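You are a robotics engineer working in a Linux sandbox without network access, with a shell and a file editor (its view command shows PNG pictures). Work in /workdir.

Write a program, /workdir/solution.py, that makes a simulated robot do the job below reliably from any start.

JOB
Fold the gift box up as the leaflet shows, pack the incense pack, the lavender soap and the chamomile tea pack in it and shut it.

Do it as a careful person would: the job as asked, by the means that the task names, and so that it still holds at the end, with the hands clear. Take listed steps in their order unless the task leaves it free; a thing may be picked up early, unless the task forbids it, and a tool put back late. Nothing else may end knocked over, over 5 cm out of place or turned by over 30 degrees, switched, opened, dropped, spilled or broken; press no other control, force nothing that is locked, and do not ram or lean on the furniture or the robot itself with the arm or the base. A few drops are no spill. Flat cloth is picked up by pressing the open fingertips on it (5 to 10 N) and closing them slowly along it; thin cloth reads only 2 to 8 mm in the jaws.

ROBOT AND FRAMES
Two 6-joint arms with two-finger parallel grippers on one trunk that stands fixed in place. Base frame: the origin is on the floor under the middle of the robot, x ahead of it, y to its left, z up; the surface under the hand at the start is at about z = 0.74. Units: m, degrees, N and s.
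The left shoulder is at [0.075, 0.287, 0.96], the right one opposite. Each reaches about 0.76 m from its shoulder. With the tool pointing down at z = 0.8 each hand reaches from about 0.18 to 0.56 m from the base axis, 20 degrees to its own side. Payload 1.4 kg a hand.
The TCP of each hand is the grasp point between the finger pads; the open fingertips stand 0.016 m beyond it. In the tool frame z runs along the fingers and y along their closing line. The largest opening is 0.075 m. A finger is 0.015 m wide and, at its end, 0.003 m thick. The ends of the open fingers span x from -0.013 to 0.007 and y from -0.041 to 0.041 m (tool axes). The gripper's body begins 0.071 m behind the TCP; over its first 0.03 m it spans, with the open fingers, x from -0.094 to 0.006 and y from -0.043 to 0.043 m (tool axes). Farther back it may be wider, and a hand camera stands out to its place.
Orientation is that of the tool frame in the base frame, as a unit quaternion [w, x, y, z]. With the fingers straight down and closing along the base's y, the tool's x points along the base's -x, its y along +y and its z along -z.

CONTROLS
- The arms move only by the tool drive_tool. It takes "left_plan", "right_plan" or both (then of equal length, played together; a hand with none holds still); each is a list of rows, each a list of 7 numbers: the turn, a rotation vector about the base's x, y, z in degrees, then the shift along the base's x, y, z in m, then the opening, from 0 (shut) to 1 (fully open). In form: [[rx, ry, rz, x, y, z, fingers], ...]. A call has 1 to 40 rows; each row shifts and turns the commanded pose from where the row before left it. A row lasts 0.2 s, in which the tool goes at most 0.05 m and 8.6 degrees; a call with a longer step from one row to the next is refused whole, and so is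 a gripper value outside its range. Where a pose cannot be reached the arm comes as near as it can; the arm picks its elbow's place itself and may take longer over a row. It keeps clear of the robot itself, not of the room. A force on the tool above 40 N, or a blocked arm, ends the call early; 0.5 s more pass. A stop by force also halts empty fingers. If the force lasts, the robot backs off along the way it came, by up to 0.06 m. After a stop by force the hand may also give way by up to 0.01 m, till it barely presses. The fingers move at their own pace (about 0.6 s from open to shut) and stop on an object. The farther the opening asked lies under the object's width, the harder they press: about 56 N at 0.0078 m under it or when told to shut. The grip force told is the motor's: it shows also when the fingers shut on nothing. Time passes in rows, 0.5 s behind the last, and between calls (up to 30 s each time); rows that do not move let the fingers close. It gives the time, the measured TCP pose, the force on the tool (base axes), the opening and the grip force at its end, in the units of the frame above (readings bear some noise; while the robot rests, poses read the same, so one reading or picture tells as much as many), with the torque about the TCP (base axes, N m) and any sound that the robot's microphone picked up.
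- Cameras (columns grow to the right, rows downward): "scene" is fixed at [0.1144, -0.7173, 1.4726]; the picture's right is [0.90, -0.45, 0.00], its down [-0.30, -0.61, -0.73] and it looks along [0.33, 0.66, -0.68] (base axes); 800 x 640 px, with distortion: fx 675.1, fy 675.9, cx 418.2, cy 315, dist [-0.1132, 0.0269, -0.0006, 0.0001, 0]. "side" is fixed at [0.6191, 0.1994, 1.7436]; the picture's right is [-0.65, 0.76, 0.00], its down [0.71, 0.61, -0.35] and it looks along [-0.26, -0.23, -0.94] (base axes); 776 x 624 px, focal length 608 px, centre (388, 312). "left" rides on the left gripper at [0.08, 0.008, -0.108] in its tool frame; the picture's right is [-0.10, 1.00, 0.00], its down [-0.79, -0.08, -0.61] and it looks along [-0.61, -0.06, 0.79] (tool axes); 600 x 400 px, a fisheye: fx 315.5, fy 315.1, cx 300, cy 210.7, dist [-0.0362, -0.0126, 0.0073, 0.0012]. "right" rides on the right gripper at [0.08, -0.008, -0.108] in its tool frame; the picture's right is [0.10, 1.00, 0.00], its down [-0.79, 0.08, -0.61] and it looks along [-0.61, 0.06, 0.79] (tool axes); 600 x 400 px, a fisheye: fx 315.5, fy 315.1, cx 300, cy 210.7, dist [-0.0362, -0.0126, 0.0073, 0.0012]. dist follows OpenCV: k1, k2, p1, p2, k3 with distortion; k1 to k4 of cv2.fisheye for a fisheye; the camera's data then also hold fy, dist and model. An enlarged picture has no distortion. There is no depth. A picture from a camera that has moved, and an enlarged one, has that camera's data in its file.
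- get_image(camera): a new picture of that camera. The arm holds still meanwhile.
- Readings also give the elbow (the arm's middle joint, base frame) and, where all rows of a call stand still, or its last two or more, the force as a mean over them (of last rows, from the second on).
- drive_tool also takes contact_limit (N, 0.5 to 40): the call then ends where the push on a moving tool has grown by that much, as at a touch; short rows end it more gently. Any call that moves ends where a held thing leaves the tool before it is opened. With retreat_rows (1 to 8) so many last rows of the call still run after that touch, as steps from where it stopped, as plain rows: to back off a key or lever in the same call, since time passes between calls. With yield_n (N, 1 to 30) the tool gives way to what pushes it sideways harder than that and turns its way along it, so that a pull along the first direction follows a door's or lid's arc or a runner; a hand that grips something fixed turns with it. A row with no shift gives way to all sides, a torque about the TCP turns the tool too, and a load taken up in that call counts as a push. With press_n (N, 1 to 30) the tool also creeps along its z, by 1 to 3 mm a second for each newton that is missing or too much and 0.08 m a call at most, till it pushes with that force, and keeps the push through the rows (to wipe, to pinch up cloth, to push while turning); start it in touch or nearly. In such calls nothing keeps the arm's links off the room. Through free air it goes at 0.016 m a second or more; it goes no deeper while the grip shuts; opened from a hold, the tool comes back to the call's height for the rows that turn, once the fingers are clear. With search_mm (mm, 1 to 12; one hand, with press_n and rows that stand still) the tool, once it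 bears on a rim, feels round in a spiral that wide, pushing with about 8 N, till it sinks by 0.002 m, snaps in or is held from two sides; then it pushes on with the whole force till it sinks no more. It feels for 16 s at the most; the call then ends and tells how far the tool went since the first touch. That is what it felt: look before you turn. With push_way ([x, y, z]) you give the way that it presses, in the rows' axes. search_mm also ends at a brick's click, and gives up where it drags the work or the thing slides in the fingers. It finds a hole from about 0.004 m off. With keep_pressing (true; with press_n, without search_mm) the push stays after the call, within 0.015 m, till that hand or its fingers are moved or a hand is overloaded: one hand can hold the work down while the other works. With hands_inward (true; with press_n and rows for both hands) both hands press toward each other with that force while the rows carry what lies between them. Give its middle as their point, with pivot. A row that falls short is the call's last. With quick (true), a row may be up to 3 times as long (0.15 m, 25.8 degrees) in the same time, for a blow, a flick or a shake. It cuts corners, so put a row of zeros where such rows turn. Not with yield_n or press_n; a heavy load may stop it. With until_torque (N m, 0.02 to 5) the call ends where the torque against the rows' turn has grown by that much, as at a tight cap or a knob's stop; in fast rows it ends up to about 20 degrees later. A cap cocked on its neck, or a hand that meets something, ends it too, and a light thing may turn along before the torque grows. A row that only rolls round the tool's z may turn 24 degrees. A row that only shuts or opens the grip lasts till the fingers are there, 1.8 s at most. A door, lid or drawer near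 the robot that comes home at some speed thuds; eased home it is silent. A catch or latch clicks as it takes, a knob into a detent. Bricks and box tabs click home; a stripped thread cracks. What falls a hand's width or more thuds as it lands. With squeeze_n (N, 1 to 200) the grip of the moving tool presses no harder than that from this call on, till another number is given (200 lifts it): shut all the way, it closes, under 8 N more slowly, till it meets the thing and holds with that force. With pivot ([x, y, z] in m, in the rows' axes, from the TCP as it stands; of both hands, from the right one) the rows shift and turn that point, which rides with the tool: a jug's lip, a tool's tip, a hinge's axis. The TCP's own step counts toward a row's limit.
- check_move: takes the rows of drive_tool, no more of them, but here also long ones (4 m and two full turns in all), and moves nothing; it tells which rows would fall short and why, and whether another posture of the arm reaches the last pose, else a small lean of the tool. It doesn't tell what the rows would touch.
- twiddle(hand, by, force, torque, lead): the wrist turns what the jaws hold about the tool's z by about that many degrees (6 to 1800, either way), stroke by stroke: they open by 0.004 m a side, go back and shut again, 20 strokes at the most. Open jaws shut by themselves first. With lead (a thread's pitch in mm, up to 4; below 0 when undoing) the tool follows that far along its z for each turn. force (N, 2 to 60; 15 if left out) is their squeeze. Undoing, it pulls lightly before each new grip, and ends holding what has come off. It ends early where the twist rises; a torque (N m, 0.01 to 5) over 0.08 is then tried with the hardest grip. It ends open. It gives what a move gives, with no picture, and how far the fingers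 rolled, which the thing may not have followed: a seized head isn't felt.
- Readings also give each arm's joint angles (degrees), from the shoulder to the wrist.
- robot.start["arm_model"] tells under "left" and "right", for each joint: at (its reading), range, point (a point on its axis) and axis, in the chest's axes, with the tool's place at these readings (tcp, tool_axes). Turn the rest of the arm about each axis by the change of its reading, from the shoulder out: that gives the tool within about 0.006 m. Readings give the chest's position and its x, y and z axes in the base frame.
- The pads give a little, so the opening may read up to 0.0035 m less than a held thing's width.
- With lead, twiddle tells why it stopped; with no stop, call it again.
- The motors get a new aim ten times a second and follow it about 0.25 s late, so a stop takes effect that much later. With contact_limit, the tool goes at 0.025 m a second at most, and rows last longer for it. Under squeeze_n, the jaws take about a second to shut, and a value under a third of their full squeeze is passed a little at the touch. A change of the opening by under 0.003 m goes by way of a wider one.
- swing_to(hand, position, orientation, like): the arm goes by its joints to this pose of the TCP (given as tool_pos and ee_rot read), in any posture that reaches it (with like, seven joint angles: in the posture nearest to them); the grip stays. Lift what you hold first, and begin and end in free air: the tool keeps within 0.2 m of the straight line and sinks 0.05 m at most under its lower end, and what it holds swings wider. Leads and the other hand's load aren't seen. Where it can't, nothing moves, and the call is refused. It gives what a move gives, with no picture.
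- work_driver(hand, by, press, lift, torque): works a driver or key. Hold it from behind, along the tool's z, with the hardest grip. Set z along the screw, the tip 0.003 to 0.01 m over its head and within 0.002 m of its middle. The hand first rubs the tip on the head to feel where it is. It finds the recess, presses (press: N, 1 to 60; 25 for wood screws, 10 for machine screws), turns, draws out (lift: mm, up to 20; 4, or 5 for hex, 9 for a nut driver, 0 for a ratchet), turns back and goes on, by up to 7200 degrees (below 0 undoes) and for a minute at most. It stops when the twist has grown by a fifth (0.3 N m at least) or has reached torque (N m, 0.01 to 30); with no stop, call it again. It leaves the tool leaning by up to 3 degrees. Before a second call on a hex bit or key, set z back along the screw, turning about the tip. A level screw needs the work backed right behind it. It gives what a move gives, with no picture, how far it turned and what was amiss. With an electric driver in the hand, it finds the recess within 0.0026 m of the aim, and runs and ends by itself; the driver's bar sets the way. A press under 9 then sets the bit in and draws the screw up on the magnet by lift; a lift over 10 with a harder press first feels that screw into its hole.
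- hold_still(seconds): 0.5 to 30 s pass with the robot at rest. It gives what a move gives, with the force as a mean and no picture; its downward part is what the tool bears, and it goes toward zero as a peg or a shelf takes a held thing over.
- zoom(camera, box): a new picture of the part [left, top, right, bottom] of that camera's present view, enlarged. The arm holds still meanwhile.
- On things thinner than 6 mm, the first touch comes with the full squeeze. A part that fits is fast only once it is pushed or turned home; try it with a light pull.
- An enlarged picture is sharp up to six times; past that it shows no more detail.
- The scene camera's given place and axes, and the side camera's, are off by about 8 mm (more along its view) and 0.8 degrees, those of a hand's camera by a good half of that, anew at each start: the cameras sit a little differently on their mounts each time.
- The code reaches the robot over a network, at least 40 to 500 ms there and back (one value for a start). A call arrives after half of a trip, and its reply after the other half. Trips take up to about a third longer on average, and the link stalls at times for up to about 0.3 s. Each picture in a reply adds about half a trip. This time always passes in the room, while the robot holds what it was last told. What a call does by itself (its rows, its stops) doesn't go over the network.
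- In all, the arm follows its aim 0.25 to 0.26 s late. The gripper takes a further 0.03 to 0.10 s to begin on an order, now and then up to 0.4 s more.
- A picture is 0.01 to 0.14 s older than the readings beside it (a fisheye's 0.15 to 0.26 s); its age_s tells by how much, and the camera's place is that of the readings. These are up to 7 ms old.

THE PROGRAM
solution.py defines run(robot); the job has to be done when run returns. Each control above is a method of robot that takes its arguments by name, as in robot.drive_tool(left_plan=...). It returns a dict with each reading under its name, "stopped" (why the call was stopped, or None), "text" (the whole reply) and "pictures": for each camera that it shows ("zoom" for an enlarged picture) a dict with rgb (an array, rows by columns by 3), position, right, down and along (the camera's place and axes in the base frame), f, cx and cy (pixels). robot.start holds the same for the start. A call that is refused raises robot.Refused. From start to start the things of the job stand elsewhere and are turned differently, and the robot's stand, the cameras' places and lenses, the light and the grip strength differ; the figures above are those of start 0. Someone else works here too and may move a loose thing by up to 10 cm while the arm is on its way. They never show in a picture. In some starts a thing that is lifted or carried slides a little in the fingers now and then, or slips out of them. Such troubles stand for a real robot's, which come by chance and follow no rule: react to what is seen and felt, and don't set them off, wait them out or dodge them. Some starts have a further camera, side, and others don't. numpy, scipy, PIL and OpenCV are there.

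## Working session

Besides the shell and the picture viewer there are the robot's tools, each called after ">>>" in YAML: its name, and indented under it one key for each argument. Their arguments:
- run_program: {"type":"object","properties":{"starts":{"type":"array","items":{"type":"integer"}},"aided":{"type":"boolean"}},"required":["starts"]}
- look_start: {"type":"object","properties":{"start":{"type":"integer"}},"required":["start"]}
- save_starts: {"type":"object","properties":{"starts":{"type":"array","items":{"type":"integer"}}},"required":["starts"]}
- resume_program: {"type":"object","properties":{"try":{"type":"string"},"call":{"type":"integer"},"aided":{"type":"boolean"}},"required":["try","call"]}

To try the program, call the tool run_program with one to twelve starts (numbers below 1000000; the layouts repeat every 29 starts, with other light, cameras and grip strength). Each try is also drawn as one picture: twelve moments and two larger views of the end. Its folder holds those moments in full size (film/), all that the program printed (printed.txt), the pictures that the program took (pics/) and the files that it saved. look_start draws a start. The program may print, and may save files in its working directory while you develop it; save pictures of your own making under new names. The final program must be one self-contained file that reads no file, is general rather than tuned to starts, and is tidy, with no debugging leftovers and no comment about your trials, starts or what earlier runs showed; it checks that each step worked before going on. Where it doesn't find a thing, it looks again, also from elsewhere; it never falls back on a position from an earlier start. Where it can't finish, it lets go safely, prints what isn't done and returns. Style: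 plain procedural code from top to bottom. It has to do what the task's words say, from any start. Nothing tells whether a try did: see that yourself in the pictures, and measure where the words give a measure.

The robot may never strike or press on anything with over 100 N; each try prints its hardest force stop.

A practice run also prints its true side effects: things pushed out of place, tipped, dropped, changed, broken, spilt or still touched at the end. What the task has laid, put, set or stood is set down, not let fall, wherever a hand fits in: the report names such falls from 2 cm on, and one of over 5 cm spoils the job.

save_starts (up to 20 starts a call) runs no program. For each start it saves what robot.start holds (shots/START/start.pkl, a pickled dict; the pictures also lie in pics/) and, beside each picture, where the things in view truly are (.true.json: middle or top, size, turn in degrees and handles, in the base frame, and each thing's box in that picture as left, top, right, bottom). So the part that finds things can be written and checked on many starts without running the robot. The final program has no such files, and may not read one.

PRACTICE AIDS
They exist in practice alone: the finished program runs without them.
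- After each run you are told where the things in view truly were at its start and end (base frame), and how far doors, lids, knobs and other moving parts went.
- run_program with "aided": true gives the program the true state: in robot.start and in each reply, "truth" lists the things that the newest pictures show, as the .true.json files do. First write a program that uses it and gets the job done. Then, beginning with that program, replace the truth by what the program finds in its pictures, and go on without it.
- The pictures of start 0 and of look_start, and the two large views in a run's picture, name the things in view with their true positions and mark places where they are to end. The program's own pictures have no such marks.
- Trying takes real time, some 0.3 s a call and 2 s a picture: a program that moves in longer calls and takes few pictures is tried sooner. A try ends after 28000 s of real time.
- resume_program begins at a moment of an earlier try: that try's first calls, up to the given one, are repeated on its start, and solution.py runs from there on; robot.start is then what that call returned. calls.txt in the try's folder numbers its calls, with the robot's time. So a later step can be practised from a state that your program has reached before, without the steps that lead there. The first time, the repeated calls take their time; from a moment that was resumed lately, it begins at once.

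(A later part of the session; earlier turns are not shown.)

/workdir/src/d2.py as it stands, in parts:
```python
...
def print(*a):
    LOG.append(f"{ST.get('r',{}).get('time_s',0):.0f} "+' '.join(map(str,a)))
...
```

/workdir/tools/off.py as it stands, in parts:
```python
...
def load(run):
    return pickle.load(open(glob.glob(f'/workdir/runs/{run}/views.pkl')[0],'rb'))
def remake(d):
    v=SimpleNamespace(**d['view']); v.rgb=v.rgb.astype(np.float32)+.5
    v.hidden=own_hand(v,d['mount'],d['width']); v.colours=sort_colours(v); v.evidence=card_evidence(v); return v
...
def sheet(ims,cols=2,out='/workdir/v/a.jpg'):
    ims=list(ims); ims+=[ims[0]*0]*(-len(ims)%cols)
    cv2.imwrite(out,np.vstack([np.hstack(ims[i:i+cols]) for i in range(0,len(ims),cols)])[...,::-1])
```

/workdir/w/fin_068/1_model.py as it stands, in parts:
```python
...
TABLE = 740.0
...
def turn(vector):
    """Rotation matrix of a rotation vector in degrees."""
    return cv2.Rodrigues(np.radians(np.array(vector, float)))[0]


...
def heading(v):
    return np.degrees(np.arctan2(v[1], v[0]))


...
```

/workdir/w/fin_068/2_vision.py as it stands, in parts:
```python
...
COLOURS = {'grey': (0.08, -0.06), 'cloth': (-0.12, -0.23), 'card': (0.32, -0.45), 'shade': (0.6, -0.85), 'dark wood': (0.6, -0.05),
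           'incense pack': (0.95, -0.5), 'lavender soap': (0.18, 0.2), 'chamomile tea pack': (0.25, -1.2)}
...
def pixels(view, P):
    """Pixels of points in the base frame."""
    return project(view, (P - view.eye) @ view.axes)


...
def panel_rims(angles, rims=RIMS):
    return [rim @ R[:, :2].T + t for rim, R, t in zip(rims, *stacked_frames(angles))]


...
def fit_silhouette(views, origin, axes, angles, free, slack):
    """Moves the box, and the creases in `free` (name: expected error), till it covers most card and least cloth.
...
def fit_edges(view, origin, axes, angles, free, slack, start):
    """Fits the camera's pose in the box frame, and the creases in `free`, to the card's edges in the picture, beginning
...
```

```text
truly, at the end (base frame, m): gift box middle [0.38, -0.049, 0.741], turned 11.0 degrees; incense pack middle [0.37, 0.004, 0.753], turned -169.0 degrees; gift box inside top [0.379, -0.047, 0.743], turned 11.0 degrees; lavender soap middle [0.421, -0.053, 0.753], turned -78.0 degrees; chamomile tea pack middle [0.346, -0.071, 0.753], turned 101.0 degrees; gift box left front ear middle [0.334, -0.138, 0.766], turned to 89.6 degrees (shut 90.0, open 0.0); gift box wall top middle [0.395, -0.126, 0.79], turned to 80.7 degrees (shut 90.0, open 0.0); gift box front wall middle [0.396, -0.129, 0.766], turned to 89.5 degrees (shut 90.0, open 0.0); gift box inner wall middle [0.394, -0.122, 0.767], turned to 98.3 degrees (shut 90.0, open 0.0); gift box lid flap middle [0.393, -0.118, 0.764], turned to 85.1 degrees (shut 90.0, open 0.0); gift box left side middle [0.29, -0.067, 0.766], turned to 90.0 degrees (shut 90.0, open 0.0); gift box left lid wing middle [0.293, -0.061, 0.768], turned to 87.9 degrees (shut 90.0, open 0.0); gift box right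 front ear middle [0.456, -0.114, 0.766], turned to 89.6 degrees (shut 90.0, open 0.0); gift box lid middle [0.378, -0.042, 0.787], turned to 94.7 degrees (shut 90.0, open 0.0); gift box back wall middle [0.364, 0.032, 0.766], turned to 87.5 degrees (shut 90.0, open 0.0); gift box left back ear middle [0.301, 0.015, 0.765], turned to 89.4 degrees (shut 90.0, open 0.0)
truly, parts that move: gift box left side turns from 90 (shut) to 0 (open) degrees: 0 at the start, 0 to 147.1 on the way, 90 at the end; gift box left front ear turns from 90 (shut) to 0 (open) degrees: -0 at the start, -26.1 to 148.4 on the way, 89.6 at the end; gift box left back ear turns from 90 (shut) to 0 (open) degrees: 0 at the start, -26.5 to 148.7 on the way, 89.4 at the end; gift box front wall turns from 90 (shut) to 0 (open) degrees: -0 at the start, -5.1 to 90.6 on the way, 89.5 at the end; gift box wall top turns from 90 (shut) to 0 (open) degrees: -0 at the start, -0.2 to 97.8 on the way, 80.7 at the end; gift box back wall turns from 90 (shut) to 0 (open) degrees: -0 at the start, -1.6 to 90.5 on the way, 87.5 at the end; gift box inner wall turns from 90 (shut) to 0 (open) degrees: 0 at the start, 0 to 109.8 on the way, 98.3 at the end; gift box left lid wing turns from 90 (shut) to 0 (open) degrees: 0 at the start, 0 to 151.8 on the way, 87.9 at the end
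The gift box is folded, packed and shut.

start 37: the program ran to its end; ended at 1078 s after 538 calls; force stops 0; side effects: none; picture: runs/069_start37/film.png
truly, at the start (base frame, m): gift box middle [0.466, -0.063, 0.741], turned 0.0 degrees; incense pack middle [0.674, -0.307, 0.75], turned -110.0 degrees; gift box inside top [0.466, -0.062, 0.743], turned 0.0 degrees; lavender soap middle [0.602, 0.245, 0.75], turned -53.0 degrees; chamomile tea pack middle [0.407, 0.349, 0.75], turned 97.0 degrees; gift box left front ear middle [0.35, -0.171, 0.741], turned to -0.0 degrees (shut 90.0, open 0.0); gift box left lid wing middle [0.361, 0.146, 0.741], turned to 0.0 degrees (shut 90.0, open 0.0); gift box left side middle [0.35, -0.063, 0.741], turned to 0.0 degrees (shut 90.0, open 0.0); gift box front wall middle [0.465, -0.169, 0.741], turned to -0.0 degrees (shut 90.0, open 0.0); gift box lid middle [0.466, 0.143, 0.741], turned to 0.0 degrees (shut 90.0, open 0.0); gift box wall top middle [0.465, -0.196, 0.741], turned to -0.0 degrees (shut 90.0, open 0.0); gift box inner wall middle [0.465, -0.223, 0.741], turned to 0.0 degrees (shut 90.0, open 0.0); gift box left back ear middle [0.35, 0.042, 0.741], turned to 0.0 degrees (shut 90.0, open 0.0); gift box lid flap middle [0.466, 0.239, 0.741], turned to 0.0 degrees (shut 90.0, open 0.0); gift box back wall middle [0.466, 0.042, 0.741], turned to -0.0 degrees (shut 90.0, open 0.0); gift box right lid wing middle [0.571, 0.146, 0.741], turned to 0.0 degrees (shut 90.0, open 0.0)
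truly, at the end (base frame, m): gift box middle [0.378, -0.048, 0.741], turned 11.0 degrees; incense pack middle [0.37, 0.004, 0.753], turned -167.0 degrees; gift box inside top [0.378, -0.047, 0.743], turned 11.0 degrees; lavender soap middle [0.42, -0.054, 0.753], turned -80.0 degrees; chamomile tea pack middle [0.343, -0.066, 0.753], turned -79.0 degrees; gift box left front ear middle [0.332, -0.137, 0.766], turned to 89.6 degrees (shut 90.0, open 0.0); gift box wall top middle [0.393, -0.125, 0.79], turned to 79.5 degrees (shut 90.0, open 0.0); gift box front wall middle [0.394, -0.129, 0.766], turned to 89.5 degrees (shut 90.0, open 0.0); gift box inner wall middle [0.392, -0.122, 0.767], turned to 99.5 degrees (shut 90.0, open 0.0); gift box lid flap middle [0.392, -0.117, 0.763], turned to 84.8 degrees (shut 90.0, open 0.0); gift box left side middle [0.288, -0.066, 0.766], turned to 89.7 degrees (shut 90.0, open 0.0); gift box left lid wing middle [0.291, -0.061, 0.768], turned to 88.1 degrees (shut 90.0, open 0.0); gift box right front ear middle [0.454, -0.113, 0.766], turned to 89.6 degrees (shut 90.0, open 0.0); gift box lid middle [0.376, -0.041, 0.786], turned to 94.9 degrees (shut 90.0, open 0.0); gift box back wall middle [0.362, 0.033, 0.766], turned to 87.5 degrees (shut 90.0, open 0.0); gift box left back ear middle [0.299, 0.016, 0.766], turned to 89.4 degrees (shut 90.0, open 0.0)
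truly, parts that move: gift box left front ear turns from 90 (shut) to 0 (open) degrees: -0 at the start, -26.6 to 149.8 on the way, 89.6 at the end; gift box left lid wing turns from 90 (shut) to 0 (open) degrees: 0 at the start, -0.2 to 151.8 on the way, 88.1 at the end; gift box left side turns from 90 (shut) to 0 (open) degrees: 0 at the start, 0 to 147.3 on the way, 89.7 at the end; gift box front wall turns from 90 (shut) to 0 (open) degrees: -0 at the start, -0.8 to 90.7 on the way, 89.5 at the end; gift box lid turns from 90 (shut) to 0 (open) degrees: 0 at the start, -0.7 to 94.9 on the way, 94.9 at the end; gift box wall top turns from 90 (shut) to 0 (open) degrees: -0 at the start, -0 to 98.1 on the way, 79.5 at the end; gift box inner wall turns from 90 (shut) to 0 (open) degrees: 0 at the start, 0 to 110.1 on the way, 99.5 at the end; gift box left back ear turns from 90 (shut) to 0 (open) degrees: 0 at the start, -27.1 to 147.6 on the way, 89.4 at the end
clear the incense pack out of the way: it has come down on something
The gift box is folded, packed and shut.

start 38: the program ran to its end; ended at 1072 s after 515 calls; force stops 0; side effects: none; picture: runs/069_start38/film.png
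truly, at the start (base frame, m): gift box middle [0.417, -0.185, 0.741], turned 21.0 degrees; incense pack middle [0.468, -0.439, 0.75], turned 4.0 degrees; gift box inside top [0.417, -0.183, 0.743], turned 21.0 degrees; lavender soap middle [0.438, 0.322, 0.75], turned -64.0 degrees; chamomile tea pack middle [0.597, 0.279, 0.75], turned -81.0 degrees; gift box left side middle [0.309, -0.227, 0.741], turned to 0.0 degrees (shut 90.0, open 0.0); gift box left front ear middle [0.348, -0.327, 0.741], turned to -0.0 degrees (shut 90.0, open 0.0); gift box front wall middle [0.455, -0.284, 0.741], turned to -0.0 degrees (shut 90.0, open 0.0); gift box left back ear middle [0.272, -0.128, 0.741], turned to 0.0 degrees (shut 90.0, open 0.0); gift box wall top middle [0.465, -0.309, 0.741], turned to -0.0 degrees (shut 90.0, open 0.0); gift box back wall middle [0.379, -0.086, 0.741], turned to -0.0 degrees (shut 90.0, open 0.0); gift box inner wall middle [0.475, -0.334, 0.741], turned to 0.0 degrees (shut 90.0, open 0.0); gift box right side middle [0.525, -0.143, 0.741], turned to 0.0 degrees (shut 90.0, open 0.0); gift box right front ear middle [0.564, -0.244, 0.741], turned to -0.0 degrees (shut 90.0, open 0.0); gift box left lid wing middle [0.244, -0.028, 0.741], turned to 0.0 degrees (shut 90.0, open 0.0); gift box right back ear middle [0.487, -0.045, 0.741], turned to 0.0 degrees (shut 90.0, open 0.0)
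truly, at the end (base frame, m): gift box middle [0.375, -0.029, 0.741], turned 11.0 degrees; gift box inside top [0.374, -0.028, 0.743], turned 11.0 degrees; lavender soap middle [0.419, -0.035, 0.753], turned -79.0 degrees; chamomile tea pack middle [0.344, -0.053, 0.753], turned -79.0 degrees; gift box left front ear middle [0.328, -0.118, 0.766], turned to 89.6 degrees (shut 90.0, open 0.0); gift box wall top middle [0.389, -0.107, 0.79], turned to 80.3 degrees (shut 90.0, open 0.0); gift box front wall middle [0.39, -0.11, 0.766], turned to 89.5 degrees (shut 90.0, open 0.0); gift box inner wall middle [0.389, -0.103, 0.767], turned to 98.7 degrees (shut 90.0, open 0.0); gift box lid flap middle [0.388, -0.098, 0.764], turned to 84.9 degrees (shut 90.0, open 0.0); gift box left side middle [0.285, -0.046, 0.766], turned to 90.0 degrees (shut 90.0, open 0.0); gift box right front ear middle [0.45, -0.095, 0.766], turned to 89.6 degrees (shut 90.0, open 0.0); gift box left lid wing middle [0.288, -0.041, 0.768], turned to 89.2 degrees (shut 90.0, open 0.0); gift box back wall middle [0.36, 0.052, 0.766], turned to 87.5 degrees (shut 90.0, open 0.0); gift box lid middle [0.373, -0.022, 0.786], turned to 94.8 degrees (shut 90.0, open 0.0); gift box left back ear middle [0.297, 0.036, 0.765], turned to 89.4 degrees (shut 90.0, open 0.0); gift box right back ear middle [0.424, 0.06, 0.765], turned to 89.4 degrees (shut 90.0, open 0.0)
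truly, parts that move: gift box left side turns from 90 (shut) to 0 (open) degrees: 0 at the start, 0 to 148.6 on the way, 90 at the end; gift box left front ear turns from 90 (shut) to 0 (open) degrees: -0 at the start, -29.7 to 148.1 on the way, 89.6 at the end; gift box front wall turns from 90 (shut) to 0 (open) degrees: -0 at the start, -1.3 to 90.7 on the way, 89.5 at the end; gift box left back ear turns from 90 (shut) to 0 (open) degrees: 0 at the start, -30.2 to 149.2 on the way, 89.4 at the end; gift box wall top turns from 90 (shut) to 0 (open) degrees: -0 at the start, -0 to 98.2 on the way, 80.3 at the end; gift box back wall turns from 90 (shut) to 0 (open) degrees: -0 at the start, -1.6 to 90.5 on the way, 87.5 at the end; gift box inner wall turns from 90 (shut) to 0 (open) degrees: 0 at the start, -0.1 to 112.9 on the way, 98.7 at the end; gift box right side turns from 90 (shut) to 0 (open) degrees: 0 at the start, 0 to 148.3 on the way, 89.9 at the end
The gift box is folded, packed and shut.

start 39: the program ran to its end; ended at 1058 s after 516 calls; force stops 0; side effects: none; picture: runs/069_start39/film.png
truly, at the start (base frame, m): gift box middle [0.324, -0.172, 0.741], turned -29.0 degrees; incense pack middle [0.411, -0.492, 0.75], turned -139.0 degrees; gift box inside top [0.325, -0.171, 0.743], turned -29.0 degrees; lavender soap middle [0.524, 0.14, 0.75], turned -47.0 degrees; chamomile tea pack middle [0.401, 0.219, 0.75], turned 104.0 degrees; gift box left lid wing middle [0.335, 0.062, 0.741], turned to 0.0 degrees (shut 90.0, open 0.0); gift box left back ear middle [0.275, -0.024, 0.741], turned to 0.0 degrees (shut 90.0, open 0.0); gift box lid middle [0.425, 0.008, 0.741], turned to 0.0 degrees (shut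 90.0, open 0.0); gift box back wall middle [0.376, -0.08, 0.741], turned to -0.0 degrees (shut 90.0, open 0.0); gift box left side middle [0.223, -0.115, 0.741], turned to 0.0 degrees (shut 90.0, open 0.0); gift box front wall middle [0.272, -0.264, 0.741], turned to -0.0 degrees (shut 90.0, open 0.0); gift box wall top middle [0.259, -0.288, 0.741], turned to -0.0 degrees (shut 90.0, open 0.0); gift box inner wall middle [0.246, -0.312, 0.741], turned to 0.0 degrees (shut 90.0, open 0.0); gift box right front ear middle [0.372, -0.322, 0.741], turned to -0.0 degrees (shut 90.0, open 0.0); gift box right side middle [0.425, -0.229, 0.741], turned to 0.0 degrees (shut 90.0, open 0.0); gift box lid flap middle [0.472, 0.092, 0.741], turned to 0.0 degrees (shut 90.0, open 0.0)
truly, at the end (base frame, m): gift box middle [0.377, -0.042, 0.741], turned 12.0 degrees; incense pack middle [0.367, 0.009, 0.753], turned -168.0 degrees; gift box inside top [0.377, -0.04, 0.743], turned 12.0 degrees; lavender soap middle [0.418, -0.05, 0.753], turned -78.0 degrees; chamomile tea pack middle [0.346, -0.066, 0.753], turned 102.0 degrees; gift box left front ear middle [0.332, -0.131, 0.766], turned to 89.6 degrees (shut 90.0, open 0.0); gift box wall top middle [0.393, -0.119, 0.79], turned to 81.3 degrees (shut 90.0, open 0.0); gift box front wall middle [0.394, -0.122, 0.766], turned to 89.5 degrees (shut 90.0, open 0.0); gift box inner wall middle [0.393, -0.115, 0.767], turned to 97.7 degrees (shut 90.0, open 0.0); gift box lid flap middle [0.392, -0.11, 0.764], turned to 85.2 degrees (shut 90.0, open 0.0); gift box left side middle [0.287, -0.061, 0.766], turned to 89.6 degrees (shut 90.0, open 0.0); gift box left lid wing middle [0.29, -0.055, 0.768], turned to 87.8 degrees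 (shut 90.0, open 0.0); gift box right front ear middle [0.454, -0.105, 0.766], turned to 89.6 degrees (shut 90.0, open 0.0); gift box lid middle [0.376, -0.035, 0.787], turned to 94.5 degrees (shut 90.0, open 0.0); gift box back wall middle [0.36, 0.039, 0.766], turned to 87.5 degrees (shut 90.0, open 0.0); gift box left back ear middle [0.298, 0.022, 0.766], turned to 89.4 degrees (shut 90.0, open 0.0)
truly, parts that move: gift box left lid wing turns from 90 (shut) to 0 (open) degrees: 0 at the start, -0.6 to 151.2 on the way, 87.8 at the end; gift box left back ear turns from 90 (shut) to 0 (open) degrees: 0 at the start, -24 to 147.9 on the way, 89.4 at the end; gift box lid turns from 90 (shut) to 0 (open) degrees: 0 at the start, -0.8 to 94.5 on the way, 94.5 at the end; gift box back wall turns from 90 (shut) to 0 (open) degrees: -0 at the start, -1.6 to 90.5 on the way, 87.5 at the end; gift box left side turns from 90 (shut) to 0 (open) degrees: 0 at the start, 0 to 146.3 on the way, 89.6 at the end; gift box front wall turns from 90 (shut) to 0 (open) degrees: -0 at the start, -1.7 to 90.6 on the way, 89.5 at the end; gift box wall top turns from 90 (shut) to 0 (open) degrees: -0 at the start, -0.3 to 98 on the way, 81.3 at the end; gift box inner wall turns from 90 (shut) to 0 (open) degrees: 0 at the start, 0 to 109.7 on the way, 97.7 at the end
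The gift box is folded, packed and shut.

start 40: the program ran to its end; ended at 988 s after 481 calls; force stops 0; side effects: none; picture: runs/069_start40/film.png
truly, at the start (base frame, m): gift box middle [0.332, -0.084, 0.741], turned 17.0 degrees; incense pack middle [0.399, -0.343, 0.75], turned 145.0 degrees; gift box inside top [0.332, -0.083, 0.743], turned 17.0 degrees; lavender soap middle [0.586, 0.015, 0.75], turned 48.0 degrees; chamomile tea pack middle [0.542, 0.39, 0.75], turned 51.0 degrees; gift box front wall middle [0.363, -0.186, 0.741], turned to -0.0 degrees (shut 90.0, open 0.0); gift box wall top middle [0.371, -0.212, 0.741], turned to -0.0 degrees (shut 90.0, open 0.0); gift box lid middle [0.273, 0.113, 0.741], turned to 0.0 degrees (shut 90.0, open 0.0); gift box inner wall middle [0.378, -0.238, 0.741], turned to 0.0 degrees (shut 90.0, open 0.0); gift box right lid wing middle [0.373, 0.146, 0.741], turned to 0.0 degrees (shut 90.0, open 0.0); gift box back wall middle [0.302, 0.017, 0.741], turned to -0.0 degrees (shut 90.0, open 0.0); gift box right back ear middle [0.413, 0.05, 0.741], turned to 0.0 degrees (shut 90.0, open 0.0); gift box left front ear middle [0.253, -0.22, 0.741], turned to -0.0 degrees (shut 90.0, open 0.0); gift box right front ear middle [0.474, -0.154, 0.741], turned to -0.0 degrees (shut 90.0, open 0.0); gift box lid flap middle [0.246, 0.205, 0.741], turned to 0.0 degrees (shut 90.0, open 0.0); gift box left side middle [0.222, -0.118, 0.741], turned to 0.0 degrees (shut 90.0, open 0.0)
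truly, at the end (base frame, m): gift box middle [0.378, -0.044, 0.741], turned 10.0 degrees; incense pack middle [0.368, 0.006, 0.753], turned -170.0 degrees; gift box inside top [0.378, -0.042, 0.743], turned 10.0 degrees; lavender soap middle [0.419, -0.056, 0.753], turned 99.0 degrees; chamomile tea pack middle [0.35, -0.063, 0.753], turned -79.0 degrees; gift box left front ear middle [0.33, -0.132, 0.766], turned to 89.6 degrees (shut 90.0, open 0.0); gift box wall top middle [0.392, -0.121, 0.79], turned to 81.1 degrees (shut 90.0, open 0.0); gift box front wall middle [0.392, -0.124, 0.766], turned to 89.5 degrees (shut 90.0, open 0.0); gift box inner wall middle [0.391, -0.117, 0.767], turned to 97.9 degrees (shut 90.0, open 0.0); gift box lid flap middle [0.39, -0.113, 0.764], turned to 85.2 degrees (shut 90.0, open 0.0); gift box left side middle [0.288, -0.059, 0.766], turned to 89.7 degrees (shut 90.0, open 0.0); gift box left lid wing middle [0.291, -0.054, 0.768], turned to 88.5 degrees (shut 90.0, open 0.0); gift box right front ear middle [0.453, -0.11, 0.766], turned to 89.6 degrees (shut 90.0, open 0.0); gift box lid middle [0.377, -0.037, 0.787], turned to 94.5 degrees (shut 90.0, open 0.0); gift box back wall middle [0.364, 0.038, 0.766], turned to 87.5 degrees (shut 90.0, open 0.0); gift box left back ear middle [0.301, 0.023, 0.766], turned to 89.4 degrees (shut 90.0, open 0.0)
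truly, parts that move: gift box front wall turns from 90 (shut) to 0 (open) degrees: -0 at the start, -1.1 to 90.7 on the way, 89.5 at the end; gift box wall top turns from 90 (shut) to 0 (open) degrees: -0 at the start, -0.1 to 97.9 on the way, 81.1 at the end; gift box lid turns from 90 (shut) to 0 (open) degrees: 0 at the start, -0.6 to 94.5 on the way, 94.5 at the end; gift box inner wall turns from 90 (shut) to 0 (open) degrees: 0 at the start, 0 to 108.2 on the way, 97.9 at the end; gift box right lid wing turns from 90 (shut) to 0 (open) degrees: 0 at the start, -1.5 to 153.5 on the way, 87.9 at the end; gift box back wall turns from 90 (shut) to 0 (open) degrees: -0 at the start, -1.7 to 90.5 on the way, 87.5 at the end; gift box right back ear turns from 90 (shut) to 0 (open) degrees: 0 at the start, -42.2 to 149.7 on the way, 89.4 at the end; gift box left front ear turns from 90 (shut) to 0 (open) degrees: -0 at the start, -20.9 to 147.6 on the way, 89.6 at the end
The gift box is folded, packed and shut.

start 41: the program ran to its end; ended at 1297 s after 598 calls; force stops 0; side effects: none; picture: runs/069_start41/film.png
truly, at the start (base frame, m): gift box middle [0.454, -0.124, 0.741], turned 23.0 degrees; incense pack middle [0.463, -0.372, 0.75], turned -160.0 degrees; gift box inside top [0.453, -0.122, 0.743], turned 23.0 degrees; lavender soap middle [0.352, 0.222, 0.75], turned -178.0 degrees; chamomile tea pack middle [0.461, 0.258, 0.75], turned -82.0 degrees; gift box left side middle [0.347, -0.169, 0.741], turned to 0.0 degrees (shut 90.0, open 0.0); gift box left back ear middle [0.306, -0.072, 0.741], turned to 0.0 degrees (shut 90.0, open 0.0); gift box left front ear middle [0.389, -0.268, 0.741], turned to -0.0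 degrees (shut 90.0, open 0.0); gift box back wall middle [0.412, -0.026, 0.741], turned to -0.0 degrees (shut 90.0, open 0.0); gift box left lid wing middle [0.275, 0.028, 0.741], turned to 0.0 degrees (shut 90.0, open 0.0); gift box front wall middle [0.495, -0.221, 0.741], turned to -0.0 degrees (shut 90.0, open 0.0); gift box wall top middle [0.505, -0.246, 0.741], turned to -0.0 degrees (shut 90.0, open 0.0); gift box lid middle [0.373, 0.066, 0.741], turned to 0.0 degrees (shut 90.0, open 0.0); gift box inner wall middle [0.516, -0.271, 0.741], turned to 0.0 degrees (shut 90.0, open 0.0); gift box lid flap middle [0.336, 0.155, 0.741], turned to 0.0 degrees (shut 90.0, open 0.0); gift box right side middle [0.56, -0.079, 0.741], turned to 0.0 degrees (shut 90.0, open 0.0)
truly, at the end (base frame, m): gift box middle [0.388, -0.051, 0.741], turned 9.0 degrees; gift box inside top [0.388, -0.05, 0.743], turned 9.0 degrees; lavender soap middle [0.428, -0.061, 0.753], turned 99.0 degrees; chamomile tea pack middle [0.354, -0.069, 0.753], turned -81.0 degrees; gift box left front ear middle [0.338, -0.138, 0.766], turned to 89.6 degrees (shut 90.0, open 0.0); gift box wall top middle [0.4, -0.129, 0.79], turned to 80.1 degrees (shut 90.0, open 0.0); gift box front wall middle [0.401, -0.132, 0.766], turned to 89.5 degrees (shut 90.0, open 0.0); gift box inner wall middle [0.399, -0.125, 0.767], turned to 98.9 degrees (shut 90.0, open 0.0); gift box lid flap middle [0.399, -0.121, 0.764], turned to 85.0 degrees (shut 90.0, open 0.0); gift box left side middle [0.297, -0.065, 0.766], turned to 89.6 degrees (shut 90.0, open 0.0); gift box left lid wing middle [0.301, -0.06, 0.768], turned to 87.9 degrees (shut 90.0, open 0.0); gift box right front ear middle [0.462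, -0.119, 0.766], turned to 89.6 degrees (shut 90.0, open 0.0); gift box lid middle [0.387, -0.044, 0.786], turned to 94.8 degrees (shut 90.0, open 0.0); gift box back wall middle [0.375, 0.03, 0.766], turned to 87.5 degrees (shut 90.0, open 0.0); gift box left back ear middle [0.312, 0.016, 0.766], turned to 89.6 degrees (shut 90.0, open 0.0); gift box right back ear middle [0.44, 0.036, 0.766], turned to 89.6 degrees (shut 90.0, open 0.0)
truly, parts that move: gift box left side turns from 90 (shut) to 0 (open) degrees: 0 at the start, 0 to 147.8 on the way, 89.6 at the end; gift box left back ear turns from 90 (shut) to 0 (open) degrees: 0 at the start, -27.8 to 148.5 on the way, 89.6 at the end; gift box left front ear turns from 90 (shut) to 0 (open) degrees: -0 at the start, -27.8 to 147.9 on the way, 89.6 at the end; gift box back wall turns from 90 (shut) to 0 (open) degrees: -0 at the start, -1.6 to 90.5 on the way, 87.5 at the end; gift box left lid wing turns from 90 (shut) to 0 (open) degrees: 0 at the start, 0 to 149.4 on the way, 87.9 at the end; gift box front wall turns from 90 (shut) to 0 (open) degrees: -0 at the start, -2.7 to 90.6 on the way, 89.5 at the end; gift box wall top turns from 90 (shut) to 0 (open) degrees: -0 at the start, -0.1 to 98.3 on the way, 80.1 at the end; gift box lid turns from 90 (shut) to 0 (open) degrees: 0 at the start, -0.8 to 94.8 on the way, 94.8 at the end
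fold the far side up: the ear slid out of the fingers
The gift box is folded, packed and shut.

start 42: the program ran to its end; ended at 1089 s after 526 calls; force stops 0; side effects: none; picture: runs/069_start42/film.png
truly, at the start (base frame, m): gift box middle [0.481, -0.05, 0.741], turned 163.0 degrees; incense pack middle [0.616, -0.328, 0.75], turned 11.0 degrees; gift box inside top [0.481, -0.052, 0.743], turned 163.0 degrees; lavender soap middle [0.322, 0.289, 0.75], turned 126.0 degrees; chamomile tea pack middle [0.553, 0.314, 0.75], turned -132.0 degrees; gift box right back ear middle [0.341, -0.118, 0.741], turned to 0.0 degrees (shut 90.0, open 0.0); gift box right lid wing middle [0.321, -0.221, 0.741], turned to 0.0 degrees (shut 90.0, open 0.0); gift box right side middle [0.371, -0.017, 0.741], turned to 0.0 degrees (shut 90.0, open 0.0); gift box right front ear middle [0.401, 0.086, 0.741], turned to -0.0 degrees (shut 90.0, open 0.0); gift box back wall middle [0.451, -0.152, 0.741], turned to -0.0 degrees (shut 90.0, open 0.0); gift box lid middle [0.423, -0.248, 0.741], turned to 0.0 degrees (shut 90.0, open 0.0); gift box lid flap middle [0.395, -0.34, 0.741], turned to 0.0 degrees (shut 90.0, open 0.0); gift box inner wall middle [0.527, 0.103, 0.741], turned to 0.0 degrees (shut 90.0, open 0.0); gift box wall top middle [0.52, 0.077, 0.741], turned to -0.0 degrees (shut 90.0, open 0.0); gift box front wall middle [0.512, 0.051, 0.741], turned to -0.0 degrees (shut 90.0, open 0.0); gift box left lid wing middle [0.523, -0.281, 0.741], turned to 0.0 degrees (shut 90.0, open 0.0)
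truly, at the end (base frame, m): gift box middle [0.382, 0.046, 0.741], turned 170.0 degrees; incense pack middle [0.372, -0.006, 0.753], turned -11.0 degrees; gift box inside top [0.381, 0.044, 0.743], turned 170.0 degrees; lavender soap middle [0.422, 0.055, 0.753], turned 80.0 degrees; chamomile tea pack middle [0.349, 0.066, 0.753], turned 79.0 degrees; gift box right front ear middle [0.334, 0.134, 0.766], turned to 89.6 degrees (shut 90.0, open 0.0); gift box wall top middle [0.396, 0.123, 0.79], turned to 80.3 degrees (shut 90.0, open 0.0); gift box front wall middle [0.396, 0.126, 0.766], turned to 89.5 degrees (shut 90.0, open 0.0); gift box inner wall middle [0.395, 0.119, 0.767], turned to 98.7 degrees (shut 90.0, open 0.0); gift box lid flap middle [0.394, 0.115, 0.764], turned to 84.9 degrees (shut 90.0, open 0.0); gift box right side middle [0.291, 0.062, 0.766], turned to 89.9 degrees (shut 90.0, open 0.0); gift box right lid wing middle [0.295, 0.057, 0.768], turned to 88.5 degrees (shut 90.0, open 0.0); gift box left front ear middle [0.457, 0.112, 0.766], turned to 89.6 degrees (shut 90.0, open 0.0); gift box lid middle [0.38, 0.039, 0.786], turned to 94.8 degrees (shut 90.0, open 0.0); gift box back wall middle [0.367, -0.036, 0.766], turned to 87.5 degrees (shut 90.0, open 0.0); gift box right back ear middle [0.304, -0.02, 0.765], turned to 89.4 degrees (shut 90.0, open 0.0)
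truly, parts that move: gift box right back ear turns from 90 (shut) to 0 (open) degrees: 0 at the start, -27.8 to 148.2 on the way, 89.4 at the end; gift box right lid wing turns from 90 (shut) to 0 (open) degrees: 0 at the start, -0.1 to 149.9 on the way, 88.5 at the end; gift box right side turns from 90 (shut) to 0 (open) degrees: 0 at the start, 0 to 147.8 on the way, 89.9 at the end; gift box right front ear turns from 90 (shut) to 0 (open) degrees: -0 at the start, -27.8 to 148.8 on the way, 89.6 at the end; gift box back wall turns from 90 (shut) to 0 (open) degrees: -0 at the start, -3.5 to 90.5 on the way, 87.5 at the end; gift box lid turns from 90 (shut) to 0 (open) degrees: 0 at the start, -0.6 to 94.8 on the way, 94.8 at the end; gift box lid flap turns from 90 (shut) to 0 (open) degrees: 0 at the start, -17.8 to 123.2 on the way, 84.9 at the end; gift box inner wall turns from 90 (shut) to 0 (open) degrees: 0 at the start, 0 to 109.7 on the way, 98.7 at the end
The gift box is folded, packed and shut.
```

```bash
cd /workdir; cut -c1-150 runs/069_start29/log.txt | head -30; grep "item#" runs/069_start30/log.txt | cut -c1-130 | head -8; cat > w/t27.py <<'E'
exec(open('/workdir/tools/off.py').read())
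pal=[(128,128,128),(0,160,0),(200,140,60),(120,60,0),(90,0,90),(255,0,0),(180,130,255),(255,255,0)]
ims=[]
for a in sys.argv[1:]:
    if '_' in a: L=load(a); continue
    d=L[int(a)]; v=remake(d)
    ims+=[np.clip(v.rgb,0,255).astype(np.uint8),sum(v.colours[k][...,None]*np.array(c) for k,c in zip(COLOURS,pal)).astype(np.uint8)]
sheet([cv2.resize(i,(450,300),interpolation=cv2.INTER_AREA) for i in ims],4)
E
python3 w/t27.py 069_start29 0 4 6 7 069_start30 14 16
```

```text
0 == find the blank 0
14 find_box [7228, 7254, 7331, 7343] est 275,44,-145 true 364,-56,33
36 find_box [7256, 7252] est 275,-46,-35 true 364,56,147
45 look#8 l n49 b0.00 d -7,16,0 t -2,0,-5 est 275,-46,-35 true 364,56,147
50 contrast 17.2 [-5.5 11.2]
50 contrast 24.3 [ 0.  10.8]
53 look#10 l n56 b0.00 d 2,-1,-1 t 0,-1,-1 est 286,-68,-30 true 364,56,147
57 look#11 l n59 b0.03 d 2,-11,-1 t 1,1,0 est 287,-67,-29 true 364,56,147
57 bias left [-2.1 -0.3 -1.4] [np.float64(-0.7), np.float64(-1.9)] -10.9
57 !! the blank has moved meanwhile
57 == find the blank 1
78 find_box [6037, 6032, 5996, 5993] est 275,-44,-35 true 364,56,147
90 look#16 l n56 b0.00 d -19,8,0 t 0,-3,-6 est 275,-44,-35 true 364,56,147
94 contrast 19.0 [-0.2 -0.2]
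94 contrast 24.6 [-0.2  0.5]
97 look#18 l n44 b0.00 d -7,2,0 t 0,-2,-2 est 302,-67,-29 true 364,56,147
97 !! the box is not as it was thought to be
97 == find the blank 2
119 find_box [8792, 8800, 8799, 8798] est 275,-43,-33 true 364,56,147
131 look#23 l n48 b0.01 d 3,7,-1 t 0,2,-1 est 275,-43,-33 true 364,56,147
135 contrast 19.9 [ 0.  -0.5]
135 contrast 26.3 [0.2 0.8]
139 look#25 l n47 b0.00 d -4,3,2 t -1,-1,-2 est 271,-49,-32 true 364,56,147
139 !! the box is not as it was thought to be
139 == find the blank 3
160 find_box [5003, 5014, 4971, 4974] est 271,-44,-37 true 364,56,147
172 look#30 l n47 b0.01 d 8,4,0 t 0,2,-4 est 271,-44,-37 true 364,56,147
176 contrast 19.1 [ 0. -1.]
176 contrast 25.6 [0.  1.5]
179 look#32 l n48 b0.01 d 3,1,0 t 1,1,0 est 273,-49,-32 true 364,56,147
96 item#17 survey incense q0.64 at 572,-392,750,-7 inbox 162,-293,10 err -3,1,0,-2
96 item#17 survey lavende q0.87 at 317,239,750,-42 inbox 129,387,10 err -5,-3,0,0
96 item#17 survey chamomi None None
104 item#18 near lavende q0.82 at 322,243,748,138 inbox 135,390,8 err 0,1,-2,0
108 item#19 near lavende q0.91 at 322,244,748,-42 inbox 135,390,8 err 0,2,-2,0
132 item#20 near lavende q0.87 at 344,370,747,194 inbox 197,502,7 err -1,-1,-3,0
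157 item#24 survey incense q0.78 at 570,-396,750,-6 inbox 165,-304,10 err -5,-3,0,-1
157 item#24 survey lavende q0.83 at 338,365,750,14 inbox 219,490,10 err -7,-6,0,0
```

View /workdir/v/a.jpg

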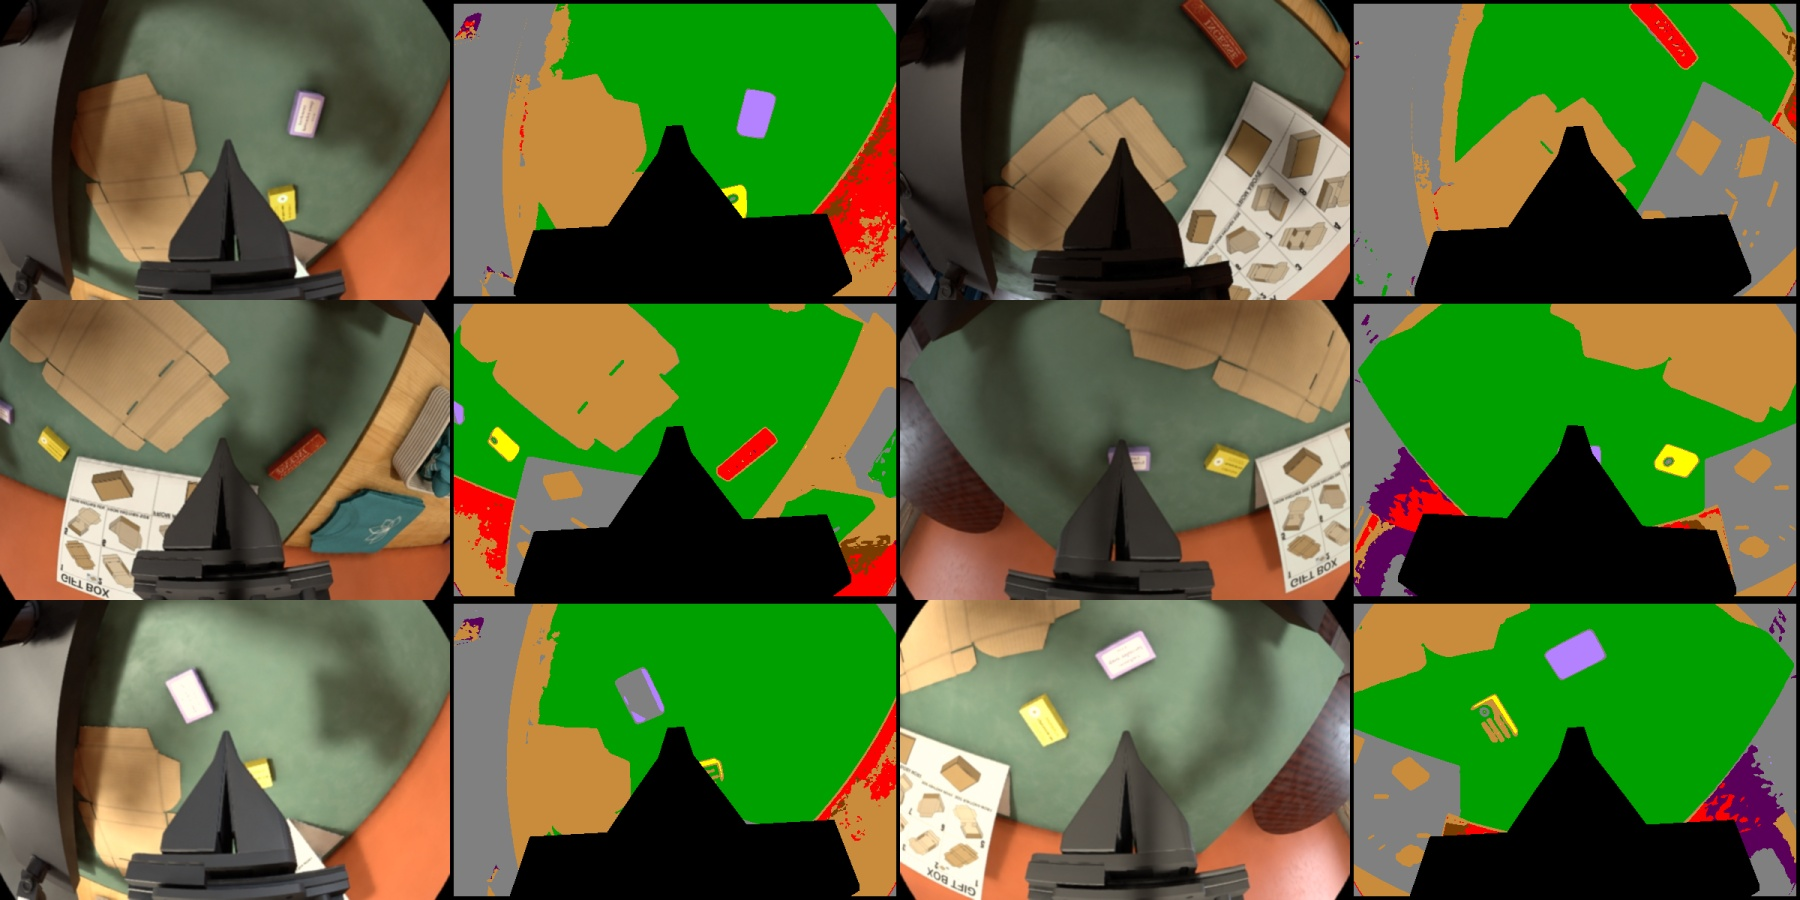

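>>> save_starts:
  starts: [58,59,60,61,62,63,64,65,66,67,68,69,70,71,72,73,74,75,76,77]

```text
shots/58: start.pkl, pics/000_scene.true.json, pics/000_right.true.json, pics/000_left.true.json, pics/000_side.true.json
shots/59: start.pkl, pics/000_scene.true.json, pics/000_right.true.json, pics/000_left.true.json, pics/000_side.true.json
shots/60: start.pkl, pics/000_scene.true.json, pics/000_right.true.json, pics/000_left.true.json, pics/000_side.true.json
shots/61: start.pkl, pics/000_scene.true.json, pics/000_right.true.json, pics/000_left.true.json, pics/000_side.true.json
shots/62: start.pkl, pics/000_scene.true.json, pics/000_right.true.json, pics/000_left.true.json, pics/000_side.true.json
shots/63: start.pkl, pics/000_scene.true.json, pics/000_right.true.json, pics/000_left.true.json, pics/000_side.true.json
shots/64: start.pkl, pics/000_scene.true.json, pics/000_right.true.json, pics/000_left.true.json, pics/000_side.true.json
shots/65: start.pkl, pics/000_scene.true.json, pics/000_right.true.json, pics/000_left.true.json, pics/000_side.true.json
shots/66: start.pkl, pics/000_scene.true.json, pics/000_right.true.json, pics/000_left.true.json, pics/000_side.true.json
shots/67: start.pkl, pics/000_scene.true.json, pics/000_right.true.json, pics/000_left.true.json, pics/000_side.true.json
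shots/68: start.pkl, pics/000_scene.true.json, pics/000_right.true.json, pics/000_left.true.json, pics/000_side.true.json
shots/69: start.pkl, pics/000_scene.true.json, pics/000_right.true.json, pics/000_left.true.json, pics/000_side.true.json
shots/70: start.pkl, pics/000_scene.true.json, pics/000_right.true.json, pics/000_left.true.json, pics/000_side.true.json
shots/71: start.pkl, pics/000_scene.true.json, pics/000_right.true.json, pics/000_left.true.json, pics/000_side.true.json
shots/72: start.pkl, pics/000_scene.true.json, pics/000_right.true.json, pics/000_left.true.json, pics/000_side.true.json
shots/73: start.pkl, pics/000_scene.true.json, pics/000_right.true.json, pics/000_left.true.json, pics/000_side.true.json
shots/74: start.pkl, pics/000_scene.true.json, pics/000_right.true.json, pics/000_left.true.json, pics/000_side.true.json
shots/75: start.pkl, pics/000_scene.true.json, pics/000_right.true.json, pics/000_left.true.json, pics/000_side.true.json
shots/76: start.pkl, pics/000_scene.true.json, pics/000_right.true.json, pics/000_left.true.json, pics/000_side.true.json
shots/77: start.pkl, pics/000_scene.true.json, pics/000_right.true.json, pics/000_left.true.json, pics/000_side.true.json
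```

```bash
cd /workdir; ls shots | tr '\n' ' '; cat > w/t28.py <<'E'
exec(open('/workdir/tools/off.py').read())
L=load('069_start29'); views=[remake(d) for d in L[:4]]
def sc(x,y,yaw):
    st=fit_silhouette(views,np.array([x,y,TABLE]),turn(yaw*Z),{}, {}, (30,10))
    f=[fit_silhouette([v],*st[1:],{},(25,5)) for v in views]
    n=[fit_edges(v,*st[1:],{},(25,5),g[1:])[0] for v,g in zip(views,f)]
    print(st[1][:2],heading(st[2][:,0]).round(),round(st[0]),[round(g[0]) for g in f],n); return [(v,g) for v,g in zip(views,f)]
ims=[]
for p in ((364,-56,33),(275,44,-145)):
    for v,g in sc(*p):
        im=np.clip(v.rgb*1.3,0,255).astype(np.uint8).copy()
        for rim in panel_rims({}): cv2.polylines(im,[(16*pixels(v,rim@g[2].T+g[1])).astype(np.int32)],True,(0,255,255),1,cv2.LINE_AA,4)
        ims.append(cv2.resize(im,(450,300)))
sheet(ims,4)
E
python3 w/t28.py
```

```text
0 1 10 11 12 121 13 14 15 150 16 17 179 18 19 2 208 29 3 30 31 32 33 34 35 36 37 38 39 4 40 41 42 43 44 45 46 47 48 5 58 59 6 60 61 62 63 64 65 66 67 68 69 7 70 71 72 73 74 75 76 77 8 9 92 [357.7 -64.9] 34.0 7108 [1586, 1372, 1993, 2302] [27, 130, 118, 149]
[273.8  44.3] -145.0 7202 [1632, 1439, 1923, 2343] [26, 37, 51, 62]
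```

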